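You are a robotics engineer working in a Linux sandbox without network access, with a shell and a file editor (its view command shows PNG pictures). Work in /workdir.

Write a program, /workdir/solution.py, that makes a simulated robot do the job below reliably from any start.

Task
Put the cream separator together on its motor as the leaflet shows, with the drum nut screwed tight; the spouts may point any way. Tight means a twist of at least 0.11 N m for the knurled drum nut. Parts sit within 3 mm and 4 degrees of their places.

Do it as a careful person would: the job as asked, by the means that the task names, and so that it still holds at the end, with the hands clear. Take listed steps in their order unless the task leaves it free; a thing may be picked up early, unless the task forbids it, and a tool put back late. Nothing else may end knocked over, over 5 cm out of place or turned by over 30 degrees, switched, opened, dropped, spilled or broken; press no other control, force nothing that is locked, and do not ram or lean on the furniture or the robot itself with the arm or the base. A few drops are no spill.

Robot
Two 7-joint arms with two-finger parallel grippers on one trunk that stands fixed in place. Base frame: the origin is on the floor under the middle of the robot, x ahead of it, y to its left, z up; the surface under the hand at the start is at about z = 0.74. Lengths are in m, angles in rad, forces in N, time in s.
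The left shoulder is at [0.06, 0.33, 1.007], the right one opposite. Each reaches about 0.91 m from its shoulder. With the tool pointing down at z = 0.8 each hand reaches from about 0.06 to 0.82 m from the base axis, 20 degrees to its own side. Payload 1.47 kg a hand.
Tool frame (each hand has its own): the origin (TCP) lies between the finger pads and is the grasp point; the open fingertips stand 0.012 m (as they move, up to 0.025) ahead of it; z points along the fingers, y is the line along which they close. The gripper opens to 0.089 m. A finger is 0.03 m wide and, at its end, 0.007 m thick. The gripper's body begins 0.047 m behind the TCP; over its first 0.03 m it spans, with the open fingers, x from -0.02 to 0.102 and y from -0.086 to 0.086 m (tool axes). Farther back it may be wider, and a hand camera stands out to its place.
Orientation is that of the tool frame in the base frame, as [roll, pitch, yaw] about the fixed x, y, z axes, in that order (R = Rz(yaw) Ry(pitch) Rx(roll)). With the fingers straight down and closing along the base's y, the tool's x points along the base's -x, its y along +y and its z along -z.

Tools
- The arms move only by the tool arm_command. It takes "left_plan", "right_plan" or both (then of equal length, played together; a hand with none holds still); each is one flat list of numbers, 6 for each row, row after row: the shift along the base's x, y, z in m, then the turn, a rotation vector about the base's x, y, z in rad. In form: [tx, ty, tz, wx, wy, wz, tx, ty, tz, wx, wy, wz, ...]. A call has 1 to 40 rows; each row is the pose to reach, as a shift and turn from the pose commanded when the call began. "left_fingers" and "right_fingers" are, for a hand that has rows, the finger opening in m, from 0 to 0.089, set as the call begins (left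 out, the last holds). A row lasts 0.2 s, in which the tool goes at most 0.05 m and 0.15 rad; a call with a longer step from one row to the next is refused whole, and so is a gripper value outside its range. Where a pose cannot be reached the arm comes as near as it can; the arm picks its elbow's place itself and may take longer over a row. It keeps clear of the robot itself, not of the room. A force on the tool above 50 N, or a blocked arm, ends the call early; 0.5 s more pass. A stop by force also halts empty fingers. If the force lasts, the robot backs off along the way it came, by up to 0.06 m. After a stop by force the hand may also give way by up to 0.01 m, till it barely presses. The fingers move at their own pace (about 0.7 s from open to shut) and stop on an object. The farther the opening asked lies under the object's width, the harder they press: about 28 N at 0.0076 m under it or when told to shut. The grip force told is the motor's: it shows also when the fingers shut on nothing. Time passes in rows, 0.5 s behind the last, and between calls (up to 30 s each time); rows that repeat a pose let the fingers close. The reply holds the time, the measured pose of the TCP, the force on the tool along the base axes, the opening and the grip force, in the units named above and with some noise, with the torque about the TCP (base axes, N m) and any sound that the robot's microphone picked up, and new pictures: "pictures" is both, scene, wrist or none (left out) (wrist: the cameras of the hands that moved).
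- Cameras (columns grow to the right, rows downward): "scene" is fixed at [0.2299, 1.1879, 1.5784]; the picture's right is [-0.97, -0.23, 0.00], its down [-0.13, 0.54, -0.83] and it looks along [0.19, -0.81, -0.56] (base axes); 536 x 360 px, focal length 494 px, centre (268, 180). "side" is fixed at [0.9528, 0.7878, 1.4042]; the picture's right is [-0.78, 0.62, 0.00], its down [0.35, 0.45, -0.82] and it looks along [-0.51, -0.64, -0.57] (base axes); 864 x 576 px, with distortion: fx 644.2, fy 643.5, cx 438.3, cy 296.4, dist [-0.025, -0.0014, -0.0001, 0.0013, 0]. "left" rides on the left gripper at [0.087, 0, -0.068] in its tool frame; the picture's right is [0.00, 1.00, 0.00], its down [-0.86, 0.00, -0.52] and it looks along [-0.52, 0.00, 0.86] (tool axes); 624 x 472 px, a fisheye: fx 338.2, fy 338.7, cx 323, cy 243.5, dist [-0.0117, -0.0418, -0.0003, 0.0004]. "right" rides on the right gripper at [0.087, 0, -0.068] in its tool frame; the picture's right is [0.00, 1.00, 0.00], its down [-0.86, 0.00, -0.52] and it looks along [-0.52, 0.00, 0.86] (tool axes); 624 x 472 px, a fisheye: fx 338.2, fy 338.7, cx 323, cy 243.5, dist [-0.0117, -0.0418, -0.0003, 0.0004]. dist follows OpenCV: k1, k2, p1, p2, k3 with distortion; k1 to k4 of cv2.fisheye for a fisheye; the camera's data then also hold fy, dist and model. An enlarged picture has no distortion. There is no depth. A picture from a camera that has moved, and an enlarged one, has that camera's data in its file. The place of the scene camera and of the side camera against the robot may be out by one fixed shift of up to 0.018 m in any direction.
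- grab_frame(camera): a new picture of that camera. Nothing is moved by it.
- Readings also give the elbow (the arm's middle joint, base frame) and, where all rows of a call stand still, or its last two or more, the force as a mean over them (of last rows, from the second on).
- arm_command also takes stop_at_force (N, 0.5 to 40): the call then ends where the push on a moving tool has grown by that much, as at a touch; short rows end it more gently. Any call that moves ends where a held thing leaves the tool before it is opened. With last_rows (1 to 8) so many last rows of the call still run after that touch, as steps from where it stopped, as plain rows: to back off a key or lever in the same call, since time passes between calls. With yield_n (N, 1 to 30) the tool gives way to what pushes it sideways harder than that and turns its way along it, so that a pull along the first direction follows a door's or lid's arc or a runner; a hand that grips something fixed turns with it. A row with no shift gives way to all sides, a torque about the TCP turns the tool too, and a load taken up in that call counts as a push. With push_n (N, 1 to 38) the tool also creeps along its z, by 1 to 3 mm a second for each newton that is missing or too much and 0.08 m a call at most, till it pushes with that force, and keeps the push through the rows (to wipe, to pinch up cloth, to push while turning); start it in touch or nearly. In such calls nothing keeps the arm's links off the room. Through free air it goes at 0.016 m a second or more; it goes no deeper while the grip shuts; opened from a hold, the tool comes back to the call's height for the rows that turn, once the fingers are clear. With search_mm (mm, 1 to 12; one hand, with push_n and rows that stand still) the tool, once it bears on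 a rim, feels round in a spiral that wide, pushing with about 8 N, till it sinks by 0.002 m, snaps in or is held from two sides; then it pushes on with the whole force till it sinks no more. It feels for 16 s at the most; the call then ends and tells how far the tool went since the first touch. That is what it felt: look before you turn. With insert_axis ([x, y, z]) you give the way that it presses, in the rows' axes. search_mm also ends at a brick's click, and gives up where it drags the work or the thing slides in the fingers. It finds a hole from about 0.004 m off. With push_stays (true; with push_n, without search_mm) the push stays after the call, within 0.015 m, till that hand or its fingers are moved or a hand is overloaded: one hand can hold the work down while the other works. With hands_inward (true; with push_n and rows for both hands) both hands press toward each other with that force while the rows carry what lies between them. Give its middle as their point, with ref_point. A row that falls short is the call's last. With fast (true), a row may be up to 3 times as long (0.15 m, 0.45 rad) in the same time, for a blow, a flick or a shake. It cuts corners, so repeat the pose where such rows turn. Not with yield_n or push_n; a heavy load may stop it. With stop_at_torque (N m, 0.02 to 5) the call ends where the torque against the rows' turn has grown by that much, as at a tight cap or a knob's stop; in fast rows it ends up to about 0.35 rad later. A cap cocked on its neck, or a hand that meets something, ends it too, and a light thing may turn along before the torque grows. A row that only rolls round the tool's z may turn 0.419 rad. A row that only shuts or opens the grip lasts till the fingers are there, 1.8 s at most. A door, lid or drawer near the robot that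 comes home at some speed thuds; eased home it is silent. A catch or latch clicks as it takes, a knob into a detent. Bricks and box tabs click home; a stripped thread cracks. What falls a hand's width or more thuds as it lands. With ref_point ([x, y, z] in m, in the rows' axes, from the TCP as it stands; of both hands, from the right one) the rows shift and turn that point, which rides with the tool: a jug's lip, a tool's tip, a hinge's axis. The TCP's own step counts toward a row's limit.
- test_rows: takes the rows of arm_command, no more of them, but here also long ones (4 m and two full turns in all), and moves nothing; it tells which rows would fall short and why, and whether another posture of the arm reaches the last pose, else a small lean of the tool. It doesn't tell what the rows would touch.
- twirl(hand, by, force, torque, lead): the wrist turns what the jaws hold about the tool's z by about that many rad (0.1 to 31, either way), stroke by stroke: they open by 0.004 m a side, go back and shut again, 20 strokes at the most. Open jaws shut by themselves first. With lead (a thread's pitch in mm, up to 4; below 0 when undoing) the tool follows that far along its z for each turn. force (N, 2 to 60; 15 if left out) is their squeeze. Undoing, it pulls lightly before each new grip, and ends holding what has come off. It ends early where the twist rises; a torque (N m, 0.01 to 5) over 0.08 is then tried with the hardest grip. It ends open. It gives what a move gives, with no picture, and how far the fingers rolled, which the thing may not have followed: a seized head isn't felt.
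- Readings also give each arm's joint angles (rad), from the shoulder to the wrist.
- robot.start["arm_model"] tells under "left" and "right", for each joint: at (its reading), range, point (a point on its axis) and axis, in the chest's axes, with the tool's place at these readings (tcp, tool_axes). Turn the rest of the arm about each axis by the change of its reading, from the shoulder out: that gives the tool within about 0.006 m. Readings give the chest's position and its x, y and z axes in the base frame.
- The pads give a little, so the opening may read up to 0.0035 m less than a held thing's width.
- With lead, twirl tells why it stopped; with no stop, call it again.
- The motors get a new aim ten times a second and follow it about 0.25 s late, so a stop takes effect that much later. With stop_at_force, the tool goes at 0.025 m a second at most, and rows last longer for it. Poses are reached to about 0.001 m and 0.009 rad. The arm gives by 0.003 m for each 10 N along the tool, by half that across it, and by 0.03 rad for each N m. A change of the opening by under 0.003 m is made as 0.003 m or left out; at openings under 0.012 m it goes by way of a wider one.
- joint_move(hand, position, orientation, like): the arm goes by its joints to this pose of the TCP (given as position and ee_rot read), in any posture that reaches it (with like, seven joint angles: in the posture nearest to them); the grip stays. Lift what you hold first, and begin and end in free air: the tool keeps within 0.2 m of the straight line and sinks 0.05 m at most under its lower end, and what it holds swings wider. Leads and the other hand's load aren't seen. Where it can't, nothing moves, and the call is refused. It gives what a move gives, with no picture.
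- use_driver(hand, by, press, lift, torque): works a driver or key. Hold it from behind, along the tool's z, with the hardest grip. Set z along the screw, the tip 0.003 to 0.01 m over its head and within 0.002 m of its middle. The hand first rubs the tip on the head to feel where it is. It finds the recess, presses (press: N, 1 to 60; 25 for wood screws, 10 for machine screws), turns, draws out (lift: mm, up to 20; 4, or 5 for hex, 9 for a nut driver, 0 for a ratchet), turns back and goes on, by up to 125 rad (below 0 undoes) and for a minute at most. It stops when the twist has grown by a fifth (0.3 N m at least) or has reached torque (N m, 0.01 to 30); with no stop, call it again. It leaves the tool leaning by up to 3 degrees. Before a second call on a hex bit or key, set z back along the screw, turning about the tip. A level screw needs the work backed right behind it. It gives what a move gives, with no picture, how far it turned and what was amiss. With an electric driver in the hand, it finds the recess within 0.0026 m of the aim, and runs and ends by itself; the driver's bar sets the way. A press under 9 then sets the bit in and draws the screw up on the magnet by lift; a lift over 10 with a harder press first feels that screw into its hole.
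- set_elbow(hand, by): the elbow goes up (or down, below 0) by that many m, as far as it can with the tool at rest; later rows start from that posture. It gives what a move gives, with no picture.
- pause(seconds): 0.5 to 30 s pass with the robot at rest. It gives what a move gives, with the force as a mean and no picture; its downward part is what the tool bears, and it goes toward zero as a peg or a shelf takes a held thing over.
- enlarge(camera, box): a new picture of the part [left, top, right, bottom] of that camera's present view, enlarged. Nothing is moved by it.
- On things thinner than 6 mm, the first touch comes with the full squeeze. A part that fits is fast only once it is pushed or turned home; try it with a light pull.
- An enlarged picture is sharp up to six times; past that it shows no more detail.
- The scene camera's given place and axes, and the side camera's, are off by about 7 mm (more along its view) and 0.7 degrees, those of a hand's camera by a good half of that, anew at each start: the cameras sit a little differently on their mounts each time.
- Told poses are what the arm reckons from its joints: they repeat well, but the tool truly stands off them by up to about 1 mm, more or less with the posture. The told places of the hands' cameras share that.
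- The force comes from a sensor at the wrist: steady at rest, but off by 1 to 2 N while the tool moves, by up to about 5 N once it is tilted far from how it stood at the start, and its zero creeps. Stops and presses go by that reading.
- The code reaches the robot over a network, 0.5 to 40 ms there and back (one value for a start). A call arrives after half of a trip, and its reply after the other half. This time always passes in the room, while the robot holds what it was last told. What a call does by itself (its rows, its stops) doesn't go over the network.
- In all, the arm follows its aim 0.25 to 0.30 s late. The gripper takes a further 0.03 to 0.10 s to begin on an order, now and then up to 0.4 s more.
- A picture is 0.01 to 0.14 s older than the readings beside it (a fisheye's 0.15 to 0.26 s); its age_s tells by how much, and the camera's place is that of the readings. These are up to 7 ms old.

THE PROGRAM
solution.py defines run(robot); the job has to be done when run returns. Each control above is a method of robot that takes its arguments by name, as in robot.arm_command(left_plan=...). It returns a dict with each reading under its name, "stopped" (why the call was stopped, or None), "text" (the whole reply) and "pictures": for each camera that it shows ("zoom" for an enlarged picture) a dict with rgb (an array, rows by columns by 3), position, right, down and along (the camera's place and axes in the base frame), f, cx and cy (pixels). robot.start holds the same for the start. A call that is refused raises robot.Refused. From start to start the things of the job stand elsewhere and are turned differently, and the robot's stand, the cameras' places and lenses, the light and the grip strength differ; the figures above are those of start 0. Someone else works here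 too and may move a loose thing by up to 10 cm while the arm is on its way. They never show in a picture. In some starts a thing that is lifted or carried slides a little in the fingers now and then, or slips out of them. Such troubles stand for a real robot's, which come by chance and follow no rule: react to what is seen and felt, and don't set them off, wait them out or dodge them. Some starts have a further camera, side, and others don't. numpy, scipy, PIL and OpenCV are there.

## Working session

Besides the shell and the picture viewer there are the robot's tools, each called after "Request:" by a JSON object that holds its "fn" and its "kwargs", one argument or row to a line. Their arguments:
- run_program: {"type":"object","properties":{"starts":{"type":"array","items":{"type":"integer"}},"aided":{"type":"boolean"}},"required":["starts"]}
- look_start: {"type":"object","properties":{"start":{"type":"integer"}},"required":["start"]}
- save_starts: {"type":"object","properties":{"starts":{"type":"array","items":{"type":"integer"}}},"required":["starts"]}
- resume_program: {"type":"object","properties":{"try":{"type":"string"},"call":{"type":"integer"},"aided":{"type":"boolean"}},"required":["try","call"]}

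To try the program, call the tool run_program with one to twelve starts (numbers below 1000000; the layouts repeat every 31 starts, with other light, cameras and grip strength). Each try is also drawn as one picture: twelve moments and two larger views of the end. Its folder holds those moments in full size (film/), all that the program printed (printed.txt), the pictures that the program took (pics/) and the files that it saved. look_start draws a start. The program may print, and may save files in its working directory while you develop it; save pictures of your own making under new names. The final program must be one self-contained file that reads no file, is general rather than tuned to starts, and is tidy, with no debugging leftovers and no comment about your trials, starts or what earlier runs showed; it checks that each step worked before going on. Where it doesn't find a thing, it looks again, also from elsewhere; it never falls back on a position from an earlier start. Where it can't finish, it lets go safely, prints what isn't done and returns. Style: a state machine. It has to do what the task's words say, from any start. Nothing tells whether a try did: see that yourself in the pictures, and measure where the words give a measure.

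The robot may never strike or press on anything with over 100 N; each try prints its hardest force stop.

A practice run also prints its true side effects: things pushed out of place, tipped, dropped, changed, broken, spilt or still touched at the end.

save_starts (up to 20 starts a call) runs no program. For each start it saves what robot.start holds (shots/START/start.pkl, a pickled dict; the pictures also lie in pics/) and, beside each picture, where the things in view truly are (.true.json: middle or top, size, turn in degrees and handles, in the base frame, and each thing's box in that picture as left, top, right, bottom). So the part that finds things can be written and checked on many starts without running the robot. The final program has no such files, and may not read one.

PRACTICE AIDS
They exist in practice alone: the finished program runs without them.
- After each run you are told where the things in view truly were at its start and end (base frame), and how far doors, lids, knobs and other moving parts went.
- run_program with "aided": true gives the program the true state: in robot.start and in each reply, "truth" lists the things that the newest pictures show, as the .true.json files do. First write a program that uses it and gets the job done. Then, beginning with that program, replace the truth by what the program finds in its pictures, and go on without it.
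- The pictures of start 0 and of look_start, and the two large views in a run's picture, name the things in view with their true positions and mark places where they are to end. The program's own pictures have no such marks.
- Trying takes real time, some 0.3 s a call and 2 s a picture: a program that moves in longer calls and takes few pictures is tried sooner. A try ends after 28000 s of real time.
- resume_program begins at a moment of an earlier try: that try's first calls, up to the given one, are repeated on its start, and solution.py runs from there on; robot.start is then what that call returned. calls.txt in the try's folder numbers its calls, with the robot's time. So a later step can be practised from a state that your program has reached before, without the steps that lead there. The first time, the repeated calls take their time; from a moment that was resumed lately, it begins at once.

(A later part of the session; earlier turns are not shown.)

```bash
cd /workdir && cat dev/p3_bench.py
```

```text
# ------------------------------------------------------------------ the table

def posts(body):
    """Upright cylinders (x, y, radius, top) that enclose a body and all under it."""
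    marks = body.shape.marks(6 * MM)
    if body.shape is MOTOR:
        marks = np.vstack([marks, BRACKETS])
    r, z = marks.T
    if body.tilt < 0.1:
        marks = marks[~((r[:, None] <= r) & (z[:, None] <= z) & ((r + z)[:, None] < r + z)).any(1)]
    middles = body.foot + np.outer(marks[:, 1], body.axis)
    out = np.c_[middles[:, :2], marks[:, 0] + MM, middles[:, 2] + marks[:, 0] * np.sin(body.tilt)]
    return np.vstack([out, *([x, y, 0.011, z + 0.011] for x, y, z in pipe_points(body))])


def pipe_points(body):
    if body.pipe is None:
        return np.zeros((0, 3))
    return body.at(PIPE_HEIGHT) + np.outer(np.linspace(0.065, body.shape.pipe - 0.005, 5), heading(body.pipe))


def postures(shape):
    """The ways in which a fallen body may rest, with its middle at the origin,
    each with whether it rests so on the bare table."""
    most = 1.0 if shape not in GIRTHS else np.pi / 2 if shape in (NUT, FLOAT) else np.pi
    resting = shape.resting_tilts()
    for tilt in sorted({*resting, *np.arange(0.2, most, 0.22)}):
        if tilt < most + 0.01:
            for a in np.linspace(0, 2 * np.pi, int(26 * abs(np.sin(tilt))) + 1, endpoint=False):
                axis = np.sin(tilt) * heading(a) + np.cos(tilt) * UP
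                yield Body(shape, -axis * shape.height / 2, axis), tilt in resting


def find(views, shape):
    """A large thing that stands anywhere in front of the robot, or None."""
    corner, where = np.array([0.25, -0.42]), np.ones((9 * TILE, 14 * TILE), bool)
    scores = sweep(views, Body(shape, TABLE * UP), corner, where, [])
    body = Body(shape, [*corner + CELL * np.array(np.unravel_index(scores.argmax(), scores.shape)), TABLE])
    return body if scores.max() > SURE else None


class Bench:
    """What stands on the table, and how far a hand stays clear of it."""
    AREA, TILES = np.array([0.30, 0.69]), (12, 23)
    SLOPE = np.radians(60)                      # of what rises behind the table
    SHELF = np.array([-0.48, -0.395, 0.67])     # from the motor to the room's wall shelf, which hangs beyond that

    def __init__(self, motor):
        self.motor, self.stack, self.loose, self.doubted = motor, [motor], [], []
        self.corner = motor.foot[:2] - self.AREA
        self.xs, self.ys = (c + CELL * np.arange(n * TILE) for c, n in zip(self.corner, self.TILES))
        self.table = np.ones((len(self.xs), len(self.ys)), bool)
        self.back, self.sides = np.full(len(self.ys), np.inf), (-np.inf, np.inf)
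        self.enclosures = {}

    @property
    def bodies(self):
        return self.stack + self.loose

    @property
    def top(self):
        return max(body.at(body.shape.height)[2] for body in self.stack)

    def place_motor(self, foot):
        self.motor = self.stack[0] = Body(MOTOR, foot)

    def others(self, body):
        """The bodies that may hide some of this one."""
        return [other for other in self.bodies
                if other is not body and apart(other.foot, body.foot) < 0.25]

    def map_table(self, views):
        """Finds the bare table, its two ends, and what rises behind it."""
        cells = np.c_[grid(self.xs, self.ys), np.full(self.table.size, TABLE)]
        table, other, covered = np.zeros((3, self.table.size), bool)
        for view in views:
            shown = view.sample(open_pixels(view), cells) > 0
            hidden = shown & (view.sample(view.cover(self.bodies), cells) > 0)
            colour = table_tint(view, self.motor.foot, (0.12, 0.15, 0.18, 0.21))
            alike = np.linalg.norm((view.tints(cells) - colour)[:, :2], axis=1) < 0.2
            table |= shown & ~hidden & alike
            other |= shown & ~hidden & ~alike
            covered |= hidden
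        self.table = table.reshape(self.table.shape)
        blocked = ndimage.minimum_filter((~table & (other | ~covered)).reshape(self.table.shape), 19)
        blocked = ndimage.maximum_filter(blocked, 19)
        x, y = self.xs - self.motor.foot[0], self.ys - self.motor.foot[1]
        shut = blocked[np.abs(x) < 0.15].mean(0) > 0.8
        self.sides = (self.ys[shut & (y < 0)].max(initial=self.ys[0]),
                      self.ys[shut & (y > 0)].min(initial=self.ys[-1]))
        behind = np.logical_and.accumulate(blocked[::-1], 0)[::-1] & (x > 0.15)[:, None]
        self.back = ndimage.minimum_filter1d(np.where(behind, self.xs[:, None], self.xs[-1]).min(0), 31)

    def survey(self, views, shapes):
        """Finds the loose things of these shapes that stand upright, the large ones first."""
        self.loose = []
        self.map_table(views)
        for shape in sorted(set(shapes), key=lambda s: (s is BLOCK, -s.radius, s.name)):
            amid = ndimage.uniform_filter(self.table * 1.0, int((2 * shape.radius + 0.04) / CELL)) > 0.2
            scores = sweep(views, Body(shape, TABLE * UP), self.corner, amid, self.bodies)
            missing = shapes.count(shape)
            for _ in range(missing + 5):
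                i, j = np.unravel_index(scores.argmax(), scores.shape)
                body = self.confirm(views, Body(shape, [self.xs[i], self.ys[j], TABLE]))
                near = shape.radius if body else shape.radius / 2
                scores[np.hypot(*np.ix_(self.xs - self.xs[i], self.ys - self.ys[j])) < near] = 0
                if body:
                    self.loose.append(body)
                    missing -= 1
                if not missing:
                    break
        self.map_table(views)

    def confirm(self, views, body):
        """The body as the picture that shows it best places it, or None."""
        others = self.others(body)
        if any(apart(body.foot, other.foot) < 0.8 * (body.shape.radius + other.shape.radius) for other in others) \
                or any(m.shape is body.shape and apart(body.foot, m.foot) < 0.012 for m in self.doubted):
            return None
        view = max(views, key=lambda v: rate(v, body, others)[1] ** 2 / v.pixel(body.foot))
        body = locate(view, body, 6 * MM, others)
        if body.score < SURE or not has_tint(view, body, others):
            return None
        if body.shape.pipe:
            body.pipe = pipe_bearing(views, body, others)[0]
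        return body

    def seek(self, views, shape, around):
        """A body that has fallen near this place and rests there in any way, or None."""
        found = []
        for body in self.guesses([view.without(self.bodies) for view in views], shape, around):
            others = self.others(body)
            view = max(views, key=lambda v: rate(v, body, others)[1])
            moves = doubts(body, 4 * MM, 4 * MM, 0.15)
            fits = [refine(views, start, moves, body.middle, others, widths=(4, 3, 2, 1.5, 1.2, 1))
                    for start in (body, scan(view, body, moves, body.middle, others))]
            found += [body for body in fits if body.points()[:, 2].min() > TABLE - 4 * MM
                      and has_tint(view, body, others)
                      and not any(o.shape is shape and np.linalg.norm(o.middle - body.middle) < 5 * MM for o in others)]
        body = max(found, key=lambda body: body.score, default=None)
        if body is None or body.score < SURE:
            return None
        if shape.pipe:
            body.pipe = pipe_bearing(views, body, self.others(body))[0]
        return body

    def guesses(self, views, shape, around, count=24):
        """The poses that best fit the pictures, of all in which the body touches what is under it."""
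        cells = grid(self.xs, self.ys)
        ground = np.full(len(cells), TABLE)
        for body in self.bodies:
            ground = np.maximum(ground, body.foot[2] + body.shape.roof(np.hypot(*(cells - body.foot[:2]).T)))
            for point in pipe_points(body):
                under = np.hypot(*(cells - point[:2]).T) < 0.009
                ground[under] = np.maximum(ground[under], point[2] + 0.008)
        ground = ground.reshape(self.table.shape)
        slack = max(2.5 * MM, 0.08 * max(shape.radius, shape.height))
        tiles = around[:2] + grid(*[span(0.1, 0.1)] * 2)[:, None] + grid(*[span(0.048, 1.6 * slack)] * 2)
        ranked = []
        for body, rests in postures(shape):
            points = body.points()[::3]
            for places in tiles:
                under = np.round((places[:, None] + points[:, :2] - self.corner) / CELL).astype(int)
                i, j = np.clip(under, 0, np.array(ground.shape) - 1).transpose(2, 0, 1)
                shifts = np.c_[places, (ground[i, j] - points[:, 2]).max(1)]
                shifts = shifts[rests | (ground[i, j].max(1) > TABLE)]
                if len(shifts):
                    scores, shares = np.mean([glance(view, body, shifts, slack) for view in views], 0)
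                    scores = scores / np.maximum(shares, 0.6)
                    ranked.append((scores.max(), body.moved(shifts[scores.argmax()])))
        return [body for _, body in sorted(ranked, key=lambda entry: -entry[0])[:count]]

    def free_spots(self, shape, near):
        """Places of bare table where a body would have room, the best first:
        those that are far from other things and not far from `near`."""
        spots = self.motor.foot + grid(span(0.12, 0.04) - 0.03, span(0.44, 0.04), [0])
        reach = max(shape.radius, shape.pipe)
        bare = ndimage.uniform_filter(self.table * 1.0, int((2 * reach + 0.04) / CELL))
        bare = bare[tuple(np.round((spots[:, :2] - self.corner) / CELL).astype(int).T)] > 0.7
        room = np.min([np.hypot(*(spots - other.middle).T[:2]) - max(other.shape.radius, other.shape.pipe)
                       - 0.03 * (other in self.stack) for other in self.bodies], 0) - reach
        order = np.argsort(0.2 * np.hypot(*(spots - near).T[:2]) - np.minimum(room, 0.12))
        return [spots[k] for k in order if bare[k] and room[k] > 0.01]

    def as_known(self, view, part):
        """Whether the loose things round a part still stand where they were seen."""
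        for body in self.others(part):
            others = self.others(body)
            if body in self.loose and rate(view, body, others)[1] > 0.8 \
                    and relocate(view, body, 6 * MM, others).score < 0.6 * body.score:
                return False
        return True

    def clearance(self, balls, without=()):
        """The least gap between the balls and the things, the table, its ends, what is behind it, and the shelf."""
        for body in self.bodies:
            if body not in self.enclosures:
                self.enclosures[body] = posts(body)
        cylinders = np.vstack([[0, 0, 0, -np.inf]] + [self.enclosures[b] for b in self.bodies if b not in without])
        x, y, z, radius, disc = balls.T[:, :, None]
        aside = np.hypot(x - cylinders[:, 0], y - cylinders[:, 1]) - cylinders[:, 2] - disc
        things = np.hypot(np.maximum(aside, 0), np.maximum(z - cylinders[:, 3], 0)) - radius
        ends = np.minimum(y - self.sides[0], self.sides[1] - y) - radius - disc
        behind = (np.interp(y, self.ys, self.back) - x - disc) * np.sin(self.SLOPE) \
            + (z - TABLE) * np.cos(self.SLOPE) - radius
        shelf = np.linalg.norm(np.maximum((balls[:, :3] - self.motor.foot - self.SHELF) * [1, 1, -1], 0), axis=1)
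        return min(things.min(), ends.min(), behind.min(), (shelf - balls[:, 3]).min(),
                   (z - TABLE - radius)[PADS:].min())


# ------------------------------------------------------------------ the leaflet's steps

@dataclass
class Step:
    """How a part is held and where it goes.  Given in mm; heights are those of
    its foot over the table."""
    shape: Shape
    seat: float         # its height when it is home
    meets: float        # its height where it first comes to a close fit
    guided: float       # its height under which it may be let go
    width: float        # its width between the pads
    gap: float          # the fingers' opening on the way down to it
    tips: float         # height of the fingertips over its foot
    rise: float         # how much higher they stay for each unit of the hand's slant
    aside: float = 0    # how far off its axis it is held
    along: float = 8    # how far toward the pads' lower corner a slanting hand holds it
    play: float = 2.2   # how far off the motor's axis it may be left

    def __post_init__(self):
        for field in fields(self)[1:]:
            setattr(self, field.name, getattr(self, field.name) * MM)

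    @property
    def home(self):
        return NUT_HOME if self.shape is NUT else self.seat

    @property
    def sides(self):
        """The sides of its axis on which it may be held."""
        return (1, -1) if self.aside else (0,)

    def grip(self, body, phi, lean, side=0):
        """The tool's place and axes for holding the body."""
        axes = righting(UP, body.axis) @ attitude(phi, lean)
        along = self.along * np.clip(lean / 0.15, -1, 1)
        tips = body.at(self.tips + self.rise * abs(np.tan(lean)))
        return tips + axes @ [along, side * self.aside, -fingertip(self.width)], axes

    def hover(self, body):
        """The way from that grip to where the hand stops to look."""
        return body.axis * (max(TABLE + 0.095, body.rings()[:, 2].max() + 0.025) - body.at(self.tips)[2])

    def lowest_tip(self, axes):
        """The height of the fingertips' lowest corner over the TCP."""
        return (grid([-0.016, 0.016], np.array([-1, 1]) * (self.gap / 2 + 0.007), [fingertip(self.width)]) @ axes[2]).min()


class Crosswise(Step):
    """The grip for a part that has fallen over: across its girth, with the fingers
    closing level.  `lean` is the hand's from the vertical, and `side` moves it along the pads."""

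    def __init__(self, shape):
        width = 2 * shape.radius / MM
        super().__init__(shape, 0, 0, 0, width, min(width + 18, 89), GIRTHS[shape], 0)

    @property
    def sides(self):
        return 0, 1, -1

    def grip(self, body, phi, lean, side=0):
        if np.sin(body.tilt) > 0.1:
            phi += wrapped(2 * (np.arctan2(*body.axis[1::-1]) - phi)) / 2
        axes = attitude(phi, lean)
        return body.at(self.tips) + axes @ [side * 9 * MM, 0, 6 * MM - fingertip(self.width)], axes

    def hover(self, body):
        return UP * np.linalg.norm(super().hover(body))


STEPS = [
    Step(BASE, 64.2, 88, 69, 18.2, 42, 48, 0),
    Step(CONE, 74, 126, 80, 25.8, 44, 17.6, 3),
    Step(CONE, 84, 126, 90, 25.8, 44, 17.6, 3),
    Step(CONE, 94, 126, 100, 25.8, 44, 17.6, 3),
    Step(HOOD, 72, 92, 77, 31, 50, 49.4, 3),
    Step(NUT, 139, 140, 140.5, 31, 50, 3, 6),
    Step(SKIM, 86, 92, 89.5, 5.2, 13, 14, 12, aside=56.4, along=0, play=1.3),
    Step(CREAM, 112, 118, 115.5, 5.2, 13, 14, 12, aside=56.4, along=0, play=1.3),
    Step(CHAMBER, 138, 144, 141.5, 72.4, 89, 15, 5, play=1.1),
    Step(FLOAT, 148, 169, 171.5, 57, 75, 5.5, 2, play=1.1),
    Step(HOPPER, 166, 172, 169.5, 21.4, 40, 12.5, 7, play=1.3),
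    Step(PLUG, 176.7, 191, 190, 22, 40, 49, 0, play=1.3),
]
# The parts that the fingers span, and how high over its foot each is widest, in mm.
GIRTHS = {BASE: 4, CONE: 0.5, HOOD: 18, NUT: 6.5, FLOAT: 6.5, PLUG: 54}
NUT_HOME = 129 * MM
NUT_PITCH_MM = 2.0
NUT_TORQUE = 0.22
BRAKE_FORCE = 11
PLUG_FORCE = 40


# ------------------------------------------------------------------ planning

@dataclass
class Plan:
    """Which arm takes a body, how it leans, and where its camera is at both
    ends.  With `shift`, the body is only put elsewhere on the table."""
    step: Step
    body: Body
    arm: Arm
    lean: float
    side: int
    pick: float
    place: float
    cost: float
    shift: bool = False


def repeats(failed, arm, side, pick):
    """The added cost of a grip that is like those that failed."""
    return 1.5 * sum(p.arm is arm and p.side == side and abs(wrapped(p.pick - pick)) < 0.5 for p in failed)


class Planner:
    """Chooses poses and routes that the arms reach and that touch nothing."""
    LEANS = (0, 0.15, -0.15, 0.3, -0.3, 0.42, -0.42, 0.52, -0.52, 0.62, -0.62, -0.75)

    def __init__(self, arms, bench, least_room=2.5 * MM):
        self.arms, self.bench, self.least_room = arms, bench, least_room
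        self.parked = {arm: arm.chain.balls(arm.chain.solve(*arm.parking), 0.089) for arm in arms}

    def other(self, arm):
        return self.arms[1 - self.arms.index(arm)]

    def strain(self, arm, position, axes, opening, without=()):
        """How awkward a pose is; infinite where it will not do."""
        joints = arm.chain.solve(position, axes)
        if joints is None:
            return np.inf
        balls = arm.chain.balls(joints, opening)
        room = min(self.bench.clearance(balls, without), gap_between(balls, self.parked[self.other(arm)]) - 0.03)
        if room < self.least_room:
            return np.inf
        return 3 * max(0, 1 - room / 0.03) ** 2 + 2 * max(0, 1.1 - joints[3]) + 0.03 * joints[6] ** 2

    def grip_strain(self, arm, step, position, axes, away, without):
        """The strain of a pose at a part, and of the pose that way from it."""
        if position[2] + step.lowest_tip(axes) < TABLE + MM:
            return np.inf
        strain = self.strain(arm, position, axes, step.gap, without)
        return strain if strain == np.inf else strain + self.strain(arm, position + away, axes, step.gap, without)

    def options(self, arm, step, body, lean, side, away, without):
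        """The strain of holding the body, for each side of the camera that will do."""
        out = []
        for phi in arm.chain.bearing(body.foot) + span(2.4, 0.3):
            position, axes = step.grip(body, phi, lean, side)
            if body.pipe is None or side * axes[:, 1] @ heading(body.pipe) < 0.7:
                out.append((self.grip_strain(arm, step, position, axes, away, without), phi))
        return [option for option in out if option[0] < np.inf]

    def pipe_strain(self, body, turned):
        """How much a spout's pipe, once on the motor, would be in the way."""
        if body.pipe is None:
            return 0
        pipe = body.pipe + turned
        end = self.bench.motor.foot + body.shape.pipe * heading(pipe)
        near = min([apart(end, b.foot) - b.shape.radius for b in self.bench.loose
                    if b is not body and b.shape is not BLOCK], default=1)
        crossed = any(b.pipe is not None and abs(wrapped(b.pipe - pipe)) < 0.5 for b in self.bench.stack)
        return 3 * max(0, 1 - near / 0.11) + 2 * crossed

    def plan(self, step, body, failed, shift=False):
        """The easiest way to take the body to its seat, or only to pick it up, that is unlike those that failed."""
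        bench, best, least = self.bench, None, np.inf
        seated = Body(step.shape, bench.motor.foot + UP * step.guided)
        lift = (bench.top + 0.02 - seated.foot[2]) * UP
        for lean in self.LEANS if body.tilt < 0.8 else ():
            effort = 2 * abs(lean) + 4 * lean ** 2
            for arm, side in itertools.product(self.arms, step.sides):
                far = 0.5 * apart(arm.chain.shoulder, body.foot)
                if effort + far >= least or far > 0.45:
                    continue
                picks = places = self.options(arm, step, body, lean, side, step.hover(body), [body])
                if picks and not shift:
                    places = self.options(arm, step, seated, lean, side, lift, bench.stack + [body])
                for (first, pick), (second, place) in itertools.product(picks, places):
                    cost = effort + far + first + second + repeats(failed, arm, side, pick) \
                        + 0.05 * abs(place - pick) + self.pipe_strain(body, place - pick)
                    if cost < least:
                        best, least = Plan(step, body, arm, lean, side, pick, place, cost, shift), cost
        return best

    def turning(self, body, failed):
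        """The way to pick up a fallen body that lets the hand turn it most nearly upright, or None."""
        step, plans = Crosswise(body.shape), []
        phis = np.arctan2(*body.axis[1::-1]) + np.linspace(0, 2 * np.pi, 2 if np.sin(body.tilt) > 0.1 else 12, False)
        for phi, lean, side in itertools.product(phis, span(1.2, 0.1), step.sides):
            position, axes = step.grip(body, phi, lean, side)
            own = (body.points() - position) @ axes
            if gap_between(np.c_[own, np.zeros((len(own), 2))], hand_balls(step.gap)[FINGERS:]) < 2 * MM:
                continue
            tilt, drop = next(self.standings(step, own, body.axis @ axes), (np.inf, 0))[:2]
            for arm in self.arms if tilt < body.tilt - 0.3 else ():
                cost = 10 * tilt + 100 * drop + abs(side) + repeats(failed, arm, side, phi) \
                    + 0.5 * self.grip_strain(arm, step, position, axes, step.hover(body), [body])
                plans.append(Plan(step, body, arm, lean, side, phi, phi, cost, shift=True))
        return min((plan for plan in plans if plan.cost < np.inf), key=lambda plan: plan.cost, default=None)

    def standings(self, step, own, axis):
        """How a hand can stand a part on the table, from the most upright way on: the part's tilt, how
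        far it is left to drop, the hand's lean and the TCP's height.  `own` and `axis` are in the tool frame."""
        slant, balls = np.arctan2(axis[0], -axis[2]), hand_balls(step.gap)[PADS:]
        for tilt in np.arange(0, min(abs(slant), 1.6) + 0.01, 0.05):
            lean = slant - np.sign(slant) * tilt
            axes = attitude(0, lean)
            touching = -(own @ axes[2]).min()
            needed = -min(step.lowest_tip(axes) - 2 * MM, (balls[:, :3] @ axes[2] - balls[:, 3]).min() - 4 * MM)
            if abs(lean) < 1.25 and needed < touching + 0.01:
                yield tilt, max(needed - touching, 0), lean, max(needed, touching)

    def resting(self, arm, step, body, load):
        """The pose in which the arm stands the body that it holds on a free spot of the table."""
        own, axis = (body.points() - arm.position) @ arm.axes, body.axis @ arm.axes
        spots = self.bench.free_spots(body.shape, (arm.parking[0] + [0.15, 0, 0] + body.foot) / 2)[:12]
        for (tilt, _, lean, height), spot in itertools.product(self.standings(step, own, axis), spots):
            poses = []
            for phi in arm.chain.bearing(spot) + span(3.0, 0.3):
                axes = attitude(phi, lean)
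                axes = axes if tilt else righting(axes @ axis) @ axes
                position = spot + height * UP - (axes @ own.mean(0)) * [1, 1, 0]
                strain = self.grip_strain(arm, step, position, axes, 0.06 * UP, ())
                poses.append((strain + 0.2 * abs(wrapped(phi - camera_side(arm.axes))), position, axes))
            for strain, position, axes in sorted(poses, key=lambda pose: pose[0])[:3]:
                if strain < np.inf and self.route(arm, position + 0.05 * UP, axes, load):
                    return position, axes
        raise Trouble(f"there is no room to put the {body.shape.name} down")

    def shifting(self, body, failed):
        """A plan that stands the body on a free spot of the table, or None."""
        plan = self.plan(next(step for step in STEPS if step.shape is body.shape), body, failed, shift=True)
        return plan or (self.turning(body, failed) if body.fallen and body.shape in GIRTHS else None)

    def making_room(self, body, failed):
        """A plan that shifts a part which is in the way of this one, or None."""
        def still_stuck_without(other):
            self.bench.loose.remove(other)
            plan = self.shifting(body, [])
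            self.bench.loose.append(other)
            return plan is None

        near = [other for other in self.bench.others(body) if other in self.bench.loose and other.shape is not BLOCK]
        near.sort(key=lambda other: (still_stuck_without(other), apart(other.foot, body.foot)))
        return next(filter(None, (self.shifting(other, failed) for other in near)), None)

    def cramped(self, steps):
        """The parts for which the stack, as it grows by these steps, would leave the hand little room."""
        bench, found = copy.copy(self.bench), []
        ahead = Planner(self.arms, bench, least_room=9 * MM)
        for step in steps:
            found += [body for body in bench.loose if body.shape is step.shape
                      and apart(body.foot, bench.motor.foot) < 0.2 and not ahead.plan(step, body, [])]
            bench.loose = [body for body in bench.loose if body.shape is not step.shape]
            bench.stack = bench.stack + [Body(step.shape, bench.motor.foot + step.home * UP)]
        return found

    def upright(self, step, body):
        """A plan for a hand that comes straight down on a body on the stack."""
        plans = [Plan(step, body, arm, 0, side, phi, phi, strain + apart(arm.chain.shoulder, body.foot))
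                 for arm, side in itertools.product(self.arms, step.sides)
                 for strain, phi in self.options(arm, step, body, 0, side, 0.05 * UP, self.bench.stack)]
        if not plans:
            raise Trouble("neither hand can come straight down on the motor")
        return min(plans, key=lambda plan: plan.cost)

    def brakes(self, arm):
        """Poses in which the arm's shut fingers bear on the hood's shoulder from the
        side, under the sweep of the other hand; each with the way out from there."""
        options = []
        for bearing in arm.chain.bearing(arm.motor) + span(1.2, 0.2):
            for roll in (np.pi / 2, -np.pi / 2):
                axes = attitude(bearing, np.pi / 2 - 0.35) @ turn(roll * UP)
                out = unit(UP - heading(bearing))
                touch = arm.motor - 0.028 * heading(bearing) + 0.109 * UP
                position = touch + 6.5 * MM * attitude(bearing, np.pi / 2 - 0.35)[:, 0] - fingertip(0) * axes[:, 2]
                strain = sum(self.strain(arm, position + back * out, axes, 0, self.bench.stack) for back in (0, 0.06))
                if strain < np.inf:
                    options.append((strain + 0.3 * abs(bearing - arm.chain.bearing(arm.motor)), position, axes, out))
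        return [option[1:] for option in sorted(options, key=lambda option: option[0])]

    def within_reach(self, arm, position, axes):
        """The nearest place toward the arm's shoulder that it reaches, with its joint angles."""
        inward = -heading(arm.chain.bearing(position))
        for back in np.arange(10) * 0.02:
            joints = arm.chain.solve(position + back * inward, axes)
            if joints is not None and joints[3] > 0.9:
                return position + back * inward, axes, joints
        return None

    def climb(self, arm, position, axes, level, back):
        """The poses by which a hand rises to a level, having first drawn back from the stack."""
        outward = (position - self.bench.motor.foot) * [1, 1, 0]
        places = []
        if back and 0.06 < np.linalg.norm(outward) < 0.25 and position[2] < self.bench.top + 0.03:
            position = position + back * unit(outward)
            places.append(position)
        if level > position[2] + 0.01:
            places.append(np.r_[position[:2], level])
        return [stop for stop in (self.within_reach(arm, place, axes) for place in places) if stop]

    def route(self, arm, position, axes, load=None):
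        """The lowest chain of poses that leads to this one with room to spare, or None."""
        goal = position, axes, arm.chain.solve(position, axes)
        if goal[2] is None or self.bench.clearance(arm.chain.balls(goal[2], arm.opening, load)) < 0:
            return None
        best, least = None, np.inf
        for back, level in itertools.product((0, 0.04, 0.08), 0.85 + 0.035 * np.arange(10)):
            stops = self.climb(arm, arm.position, arm.axes, level, back) \
                + self.climb(arm, position, axes, level, back)[::-1] + [goal]
            lack, room = self.lack_of_room(arm, [arm.joints] + [stop[2] for stop in stops], load)
            if lack <= 0:
                return stops
            if room > 2 * MM and lack < least:
                best, least = stops, lack
        return best

    def lack_of_room(self, arm, postures, load):
        """How far a path by the joints falls short of its margin, and its least clearance."""
        other = self.other(arm)
        beside = other.chain.balls(other.joints, other.opening)
        path = np.vstack([np.linspace(a, b, int(np.abs(b - a).max() / 0.07) + 4)
                          for a, b in zip(postures, postures[1:])])
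        rooms, places = [], []
        for joints in path:
            balls = arm.chain.balls(joints, arm.opening, load)
            rooms.append(min(self.bench.clearance(balls), gap_between(balls, beside)))
            places.append(balls[0, :3])
        rooms, places = np.array(rooms), np.array(places)
        margin = np.minimum(*(rooms[end] + 0.1 * np.linalg.norm(places - places[end], axis=1) for end in (0, -1)))
        lack = np.minimum(margin, 0.025) - 4 * MM - rooms
        return lack.max(), rooms[lack > 0].min(initial=np.inf)
```

```bash
cd /workdir && cat dev/p2_arm.py; cat dev/dbg.py; cat dev/brief.sh
```

```text
# ------------------------------------------------------------------ arms

PADS, FINGERS = 14, 20      # so many of the hand's balls are its pads, and its whole fingers


class Trouble(Exception):
    """A step did not go as it should."""


def attitude(phi, lean=0.0):
    """Tool axes with the camera on the side `phi` and the fingers leaning that way."""
    c, s = np.cos(lean), np.sin(lean)
    out = heading(phi)
    return np.c_[c * out + s * UP, -heading(phi + np.pi / 2), s * out - c * UP]


def camera_side(axes):
    return np.arctan2(axes[0, 1], -axes[1, 1])


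def wrapped(angle):
    return (angle + np.pi) % (2 * np.pi) - np.pi


def righting(axis, onto=UP):
    """The least turn that takes `axis` onto another direction."""
    cross = np.cross(axis, onto)
    size = np.linalg.norm(cross) + 1e-12
    return turn(cross / size * np.arctan2(size, axis @ onto))


def hand_balls(opening):
    """The hand as balls in the tool frame, from the fingertips back."""
    w, tip = opening / 2, fingertip(opening)
    finger = [(x, w + 0.0035, tip - 0.005, 0.006) for x in (-0.011, 0, 0.011)] \
        + [(x, w + 0.006, tip - back, 0.010) for x in (-0.007, 0.007) for back in (0.018, 0.033)] \
        + [(0, w + 0.012, tip - 0.05, 0.017), (0, w + 0.024, -0.055, 0.018), (0, 0.04, -0.078, 0.022)]
    balls = [(x, side * y, z, r) for x, y, z, r in finger for side in (1, -1)]
    balls += [(0, y, -0.075, 0.032) for y in (-0.022, 0.022)]
    balls += [(0, y, z, 0.044) for y in (-0.01, 0.01) for z in (-0.11, -0.145)]
    balls += [(0, 0, z, 0.048) for z in (-0.185, -0.225, -0.26)]
    balls += [(-0.042, 0, -0.102, 0.024), (0.056, 0, -0.105, 0.018), (0.093, 0, -0.085, 0.025)]
    return np.c_[balls, np.zeros(len(balls))]


def gap_between(balls, others):
    gaps = np.linalg.norm(balls[:, None, :3] - others[:, :3], axis=2) - others[:, 3]
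    return (gaps.min(1) - balls[:, 3:].sum(1)).min()


class Chain:
    """The kinematics of an arm, kept in the posture with the elbow over the
    line from the shoulder to the wrist."""
    FREE = [0, 1, 3, 4, 5, 6]

    def __init__(self, model, chest):
        self.zero, self.points = np.array(model["at"]), np.array(model["point"])
        self.lines, self.limits = unit(np.array(model["axis"])), np.array(model["range"])
        self.tcp, self.tool = np.array(model["tcp"]), np.array(model["tool_axes"]).T
        self.chest = np.array(chest)
        self.shoulder = self.chest + self.points[0]
        self.cross = np.array([np.cross(np.eye(3), line) for line in self.lines])

    def forward(self, joints):
        """The tool's place and axes, and a point and the direction of each joint's axis."""
        by = (joints - self.zero)[:, None, None]
        turns = np.eye(3) + np.sin(by) * self.cross + (1 - np.cos(by)) * self.cross @ self.cross
        axes, origin, points, lines = np.eye(3), self.chest, [], []
        for rotation, point, line in zip(turns, self.points, self.lines):
            points.append(axes @ point + origin)
            lines.append(axes @ line)
            origin, axes = origin + axes @ (point - rotation @ point), axes @ rotation
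        return axes @ self.tcp + origin, axes @ self.tool, np.array(points), np.array(lines)

    def bearing(self, point):
        return np.arctan2(point[1] - self.shoulder[1], point[0] - self.shoulder[0])

    def solve(self, position, axes):
        """Joint angles for a pose, or None."""
        bearing, sense = self.bearing(position), self.lines[0, 2]
        roll = wrapped(bearing - camera_side(axes))
        seeds = [(0.3, 1.7, 0, 1.0, sense * roll)]
        if axes[2, 2] > -0.6:
            seeds = [(0.3, 2.3, forearm, wrist, roll) for forearm, wrist in
                     ((0, -0.8), (1.3, 1.0), (-1.3, 1.0)) for roll in (0, 1.6, -1.6)]
        for shoulder, *rest in seeds:
            joints = self.descend(np.array([sense * bearing, shoulder, 0, *rest]), position, axes)
            if joints is not None and 0.8 < joints[3] < 2.8 \
                    and ((joints > self.limits[:, 0] + 0.15) & (joints < self.limits[:, 1] - 0.15)).all():
                return joints
        return None

    def descend(self, joints, position, axes):
        for _ in range(14):
            place, tool, points, lines = self.forward(joints)
            error = np.r_[position - place, 0.3 * Rotation.from_matrix(axes @ tool.T).as_rotvec()]
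            if np.abs(error).max() < 0.3 * MM:
                return joints
            slopes = np.c_[np.cross(lines, place - points), 0.3 * lines][self.FREE]
            step = np.linalg.solve(slopes @ slopes.T + 1e-4 * np.eye(6), slopes @ error)
            joints[self.FREE] += step * min(1, 0.5 / np.abs(step).max())
        return None

    def balls(self, joints, opening, load=None):
        """Hand and arm as rows of x, y, z, radius and the radius of a flat disc
        about that ball.  `load` holds more such rows, in the tool frame."""
        position, axes, points, lines = self.forward(joints)
        balls = hand_balls(opening) if load is None else np.vstack([hand_balls(opening), load])
        balls[:, :3] = position + balls[:, :3] @ axes.T
        elbow, wrist = points[3], points[4]
        back = lines[4] * np.sign(lines[4] @ (elbow - wrist))
        forearm = wrist + np.vstack([np.outer([0.04, -0.04], lines[5]), np.outer(np.arange(1, 5) * 0.065, back)])
        return np.vstack([balls, [*elbow, 0.07, 0], [*(elbow + self.shoulder) / 2, 0.07, 0],
                          *([*point, 0.055, 0] for point in forearm)])


class Link:
    """The robot and its latest readings."""

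    def __init__(self, robot):
        self.robot, self.readings = robot, robot.start

    def call(self, control, **arguments):
        try:
            reply = getattr(self.robot, control)(**arguments)
        except self.robot.Refused as refusal:
            raise Trouble(f"{control} was refused: {refusal}") from None
        self.readings = {**self.readings, **reply}
        return reply


class Arm:
    """One arm with its fingers and its camera.  The two arms reckon places a
    little differently, so each keeps its own place of the motor."""

    def __init__(self, link, side):
        self.link, self.side = link, side
        start = link.readings
        self.chain = Chain(start["arm_model"][side], start["chest position"])
        self.mount = np.zeros(6)
        self.lens = start["pictures"][side]
        self.lens_pose = self.position, self.axes
        self.parking = self.chain.shoulder + [0.3, 0, -0.05], attitude(0)
        self.motor = None
        self.settled = True

    def reading(self, name):
        return np.array(self.link.readings[f"{self.side}_{name}"], float)

    @property
    def position(self):
        return self.reading("position")

    @property
    def axes(self):
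        return Rotation.from_euler("xyz", self.reading("ee_rot")).as_matrix()

    @property
    def opening(self):
        return float(self.reading("opening"))

    @property
    def joints(self):
        return self.reading("joint angles")

    def jump(self, position, axes, joints):
        """Goes through free air by the joints, in stages where they turn far."""
        for stage in np.linspace(self.joints, joints, int(np.abs(joints - self.joints).max() / 2) + 2)[1:-1]:
            self.swing(*self.chain.forward(stage)[:2], stage)
        self.swing(position, axes, joints)

    def swing(self, position, axes, joints):
        """One such stage.  Where the robot refuses it, the tool follows the same path in rows."""
        self.settled = False
        try:
            stopped = self.link.call("joint_move", hand=self.side, position=position.tolist(), like=joints.tolist(),
                                     orientation=Rotation.from_matrix(axes).as_euler("xyz").tolist())["stopped"]
        except Trouble:
            poses = [self.chain.forward(stage)[:2] for stage in np.linspace(self.joints, joints, 5)[1:-1]]
            stopped = next(filter(None, (self.slide(*pose) for pose in [*poses, (position, axes)])), None)
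        if stopped:
            raise Trouble(stopped)

    def rows(self, rows, **options):
        self.settled = False
        options[f"{self.side}_plan"] = np.ravel(rows).astype(float).tolist()
        return self.link.call("arm_command", **options)["stopped"]

    def slide(self, position, axes=None, step=0.03, **options):
        """Goes in a straight line.  Returns why it stopped, or None."""
        twist = np.zeros(3) if axes is None else Rotation.from_matrix(axes @ self.axes.T).as_rotvec()
        shift = position - self.position
        count = int(np.ceil(max(np.linalg.norm(shift) / step, np.linalg.norm(twist) / 0.12, 1)))
        count = min(count, 40)
        return self.rows(np.outer(np.arange(1, count + 1) / count, np.r_[shift, twist]), **options)

    def fingers(self, opening):
        self.rows(np.zeros(6), **{f"{self.side}_fingers": float(np.clip(opening, 0, 0.089))})

    def twirl(self, by, torque, lead):
        """Turns what the jaws hold, stroke by stroke.  Returns why it stopped, or None."""
        self.settled = False
        return self.link.call("twirl", hand=self.side, by=by, force=15, torque=torque, lead=lead)["stopped"]

    def force(self):
        self.settle()
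        return self.reading("force")

    def settle(self):
        if not self.settled:
            self.link.call("pause", seconds=0.5)
            self.settled = True

    def told_lens(self, position, axes):
        """The camera's data for a pose of the tool."""
        rotation = axes @ self.lens_pose[1].T
        lens = {**self.lens, **{k: rotation @ self.lens[k] for k in ("right", "down", "along")}}
        lens["position"] = position + rotation @ (self.lens["position"] - self.lens_pose[0])
        return lens

    def view(self, picture):
        return View(picture, (self.position, self.axes), self.opening, self.mount)

    def look(self):
        """The whole picture of the hand's camera."""
        self.settle()
        return self.view(self.link.call("grab_frame", camera=self.side)["pictures"][self.side])

    def zoom(self, points, margin):
        """An enlarged picture that shows these points and a margin round them."""
        self.settle()
        whole = self.view(self.told_lens(self.position, self.axes))
        pixels = np.clip(whole.project(points), 0, whole.size)
        middle = (pixels.min(0) + pixels.max(0)) / 2
        half = np.ptp(pixels, axis=0).max() / 2 + margin / whole.pixel(points.mean(0))
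        half = np.clip(half, 55, whole.size.min() / 2)
        middle = np.clip(middle, half, whole.size - half)
        box = np.r_[middle - half, middle + half].astype(int).tolist()
        return self.view(self.link.call("enlarge", camera=self.side, box=box)["pictures"]["zoom"])


# ---- development only
import pickle, time as _time
np.set_printoptions(precision=2, suppress=True, linewidth=200)
_NAMES={'drum base':BASE,'drum cone':CONE,'drum hood':HOOD,'skim milk spout':SKIM,'cream spout':CREAM,'float chamber':CHAMBER,'float':FLOAT,'milk hopper':HOPPER,'hopper plug':PLUG,'knurled drum nut':NUT,'round block':BLOCK}
_G={'log':[],'n':0}
def _truth(job,shape,near):
    o=[]
    for t in job.link.readings.get('truth',[]):
        if _NAMES.get(t['name']) is shape:
            c=np.array(t['centre'])
            if shape.pipe and t['tilt']<10: c=c-heading(np.radians(t['yaw']))*(shape.pipe-0.058)/2
            o.append((np.linalg.norm(c-near),'true %s foot %.0f tilt %s yaw %s'%((c[:2]*1e3).round(1),t['foot_top_z'][0]*1e3,t['tilt'],t['yaw'])))
    return min(o)[1] if o else ''
def _b(b): return '%s %s tilt %.1f sc %.2f%s'%(b.shape.name,(b.foot*1e3).round(1),np.degrees(b.tilt),b.score,'' if b.pipe is None else ' pipe %.0f'%np.degrees(wrapped(b.pipe)))
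def _wrap(cls,name,after):
    f=getattr(cls,name)
    def g(self,*a,**k):
        r=f(self,*a,**k); after(self,r,*a,**k); return r
    g.__name__=name; setattr(cls,name,g)
def _call(self,r,control,**k):
    _G['n']+=1
    s=r['stopped']
    if s and 'as much as was asked' not in s: print('   [%d %s stopped: %s]'%(_G['n'],control,s[:150]))
    extra=[l for l in r['text'].split('\n') if not l.startswith(('left','right','chest','time','stopped','stops so far'))] if control in('arm_command','joint_move','twirl','pause') else []
    extra=[l for l in extra if l.strip() and 'fingers rolled' not in l and 'stops so far' not in l]
    if extra: print('   [%d %s %s]'%(_G['n'],control,extra))
_wrap(Link,'call',_call)
def _view(self,r,pic):
    if 'along' in pic and pic['rgb'] is not self.lens['rgb']:
        _G['log'].append(dict(n=_G['n'],hand=self.side,pic={k:(v if k!='rgb' else cv2.imencode('.png',v)[1]) for k,v in pic.items()},p=self.position,R=self.axes,opening=self.opening,mount=self.mount,truth=self.link.readings.get('truth'),state=_G.get('state')))
_wrap(Arm,'view',_view)
def _state(name):
    f=getattr(Job,name)
    def g(self):
        _G['state']=(name,(self.steps[0] if name in('survey','choose','calibrate','find_motor') or not self.plan else self.step).shape.name if self.steps else '')
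        if name not in('grip','carry','check','choose','seat'): print('== %s %s call %d t %.0f cpu %.0f'%(*_G['state'],_G['n'],self.link.readings['time'],_time.process_time()))
        return f(self)
    g.__name__=name; setattr(Job,name,g)
for _n in ('find_motor','calibrate','survey','approach','grip','carry','seat','tighten','press','check','recover','finish','regrip','centre','nudge','choose','seek','set_down','revisit','give_up'): _state(_n)
_wrap(Job,'calibrate',lambda s,r:[print('  ',a.side,a.mount*1e3,a.motor*1e3) for a in s.arms])
_wrap(Job,'survey',lambda s,r:([print('  ',_b(b),_truth(s,b.shape,b.foot)) for b in s.bench.loose],print('   sides',np.array(s.bench.sides)-s.bench.motor.foot[1],'back',(s.bench.back-s.bench.motor.foot[0])[::40])))
_wrap(Job,'choose',lambda s,r:print('   plan',s.arm.side,'lean',s.plan.lean,'side',s.plan.side,'phi %.1f %.1f'%(s.plan.pick,s.plan.place)))
_wrap(Job,'approach',lambda s,r:print('   found sc %.2f'%_G.get('lsc',0),_b(s.part),_truth(s,s.part.shape,s.part.foot)))
_wrap(Bench,'seek',lambda s,r,v,sh,a:(_G['log'].append(dict(n=_G['n'],seek=(len(v),sh.name,a,[(b.shape.name,b.foot,b.axis,b.pipe) for b in s.stack],[(b.shape.name,b.foot,b.axis,b.pipe) for b in s.loose]),state=('seek',''),pic={},truth=None)),print('seek:',r and _b(r),r and (r.middle*1e3).round(),_truth(_G['job'],sh,r.middle if r else a))))
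_wrap(Job,'hold',lambda s,r,b:_G.update(sc=b.score))
_loc0=locate
def locate(view,body,reach,*a,**k):
    r=_loc0(view,body,reach,*a,**k); _G['lsc']=r.score
    if (_G.get('state',[''])[0] in('grip','regrip','centre') or reach==9*MM) and r.score<0.65: print('     locate sc %.2f'%r.score,(r.foot-body.foot)*1e3,'tilt %.1f'%np.degrees(r.tilt))
    return r
def _mh(self):
    b=self.held_body(); ok=_mh0(self); c=self.held_body(); c.score=_G['sc']*ok; print('   held',_b(c),'slid(tool)',(c.foot-b.foot)@self.arm.axes*1e3,'open %.1f'%(self.arm.opening*1e3),_truth(self,c.shape,c.foot)); return ok
_mh0=Job.measure_held; Job.measure_held=_mh
def _lg(self,lift): print('   let go at',_b(self.held_body()),'seat %.0f'%((TABLE+self.step.seat)*1e3)); _lg0(self,lift)
_lg0=Job.let_go; Job.let_go=_lg
_wrap(Job,'inspect',lambda s,b,h:print('   seen',_b(b),'err',(b.foot-s.arm.motor-h*UP)*1e3,_truth(s,b.shape,b.foot)))
_LOG=[]
import builtins as _bi
def print(*a):
    # the full log goes to a file, only notable lines to the reply
    t=' '.join(map(str,a)); _LOG.append(t)
    if not t.startswith(('  ','==')) or 'stopped' in t and 'push on the tool' not in t and 'twist' not in t: _bi.print(t)
def run(robot):
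    job=_G['job']=Job(robot)
    try: job.run()
    finally:
        import resource; print('END t %.0f cpu %.0f mem %.0f'%(job.link.readings['time'],_time.process_time(),resource.getrusage(0).ru_maxrss/1e3)); pickle.dump(_G['log'],open('log.pkl','wb')); open('full.txt','w').write('\n'.join(_LOG)+'\n')
#!/bin/sh
# prints the notable lines of a try
grep -v "stops so far\|^     [0-9]\|^   held\|^   let go\|^   seen\|^   found\|^   plan\|^== seat\|^== approach\|locate sc\|tilt 0.0 sc\|fingers rolled\|sides" "$@"
```

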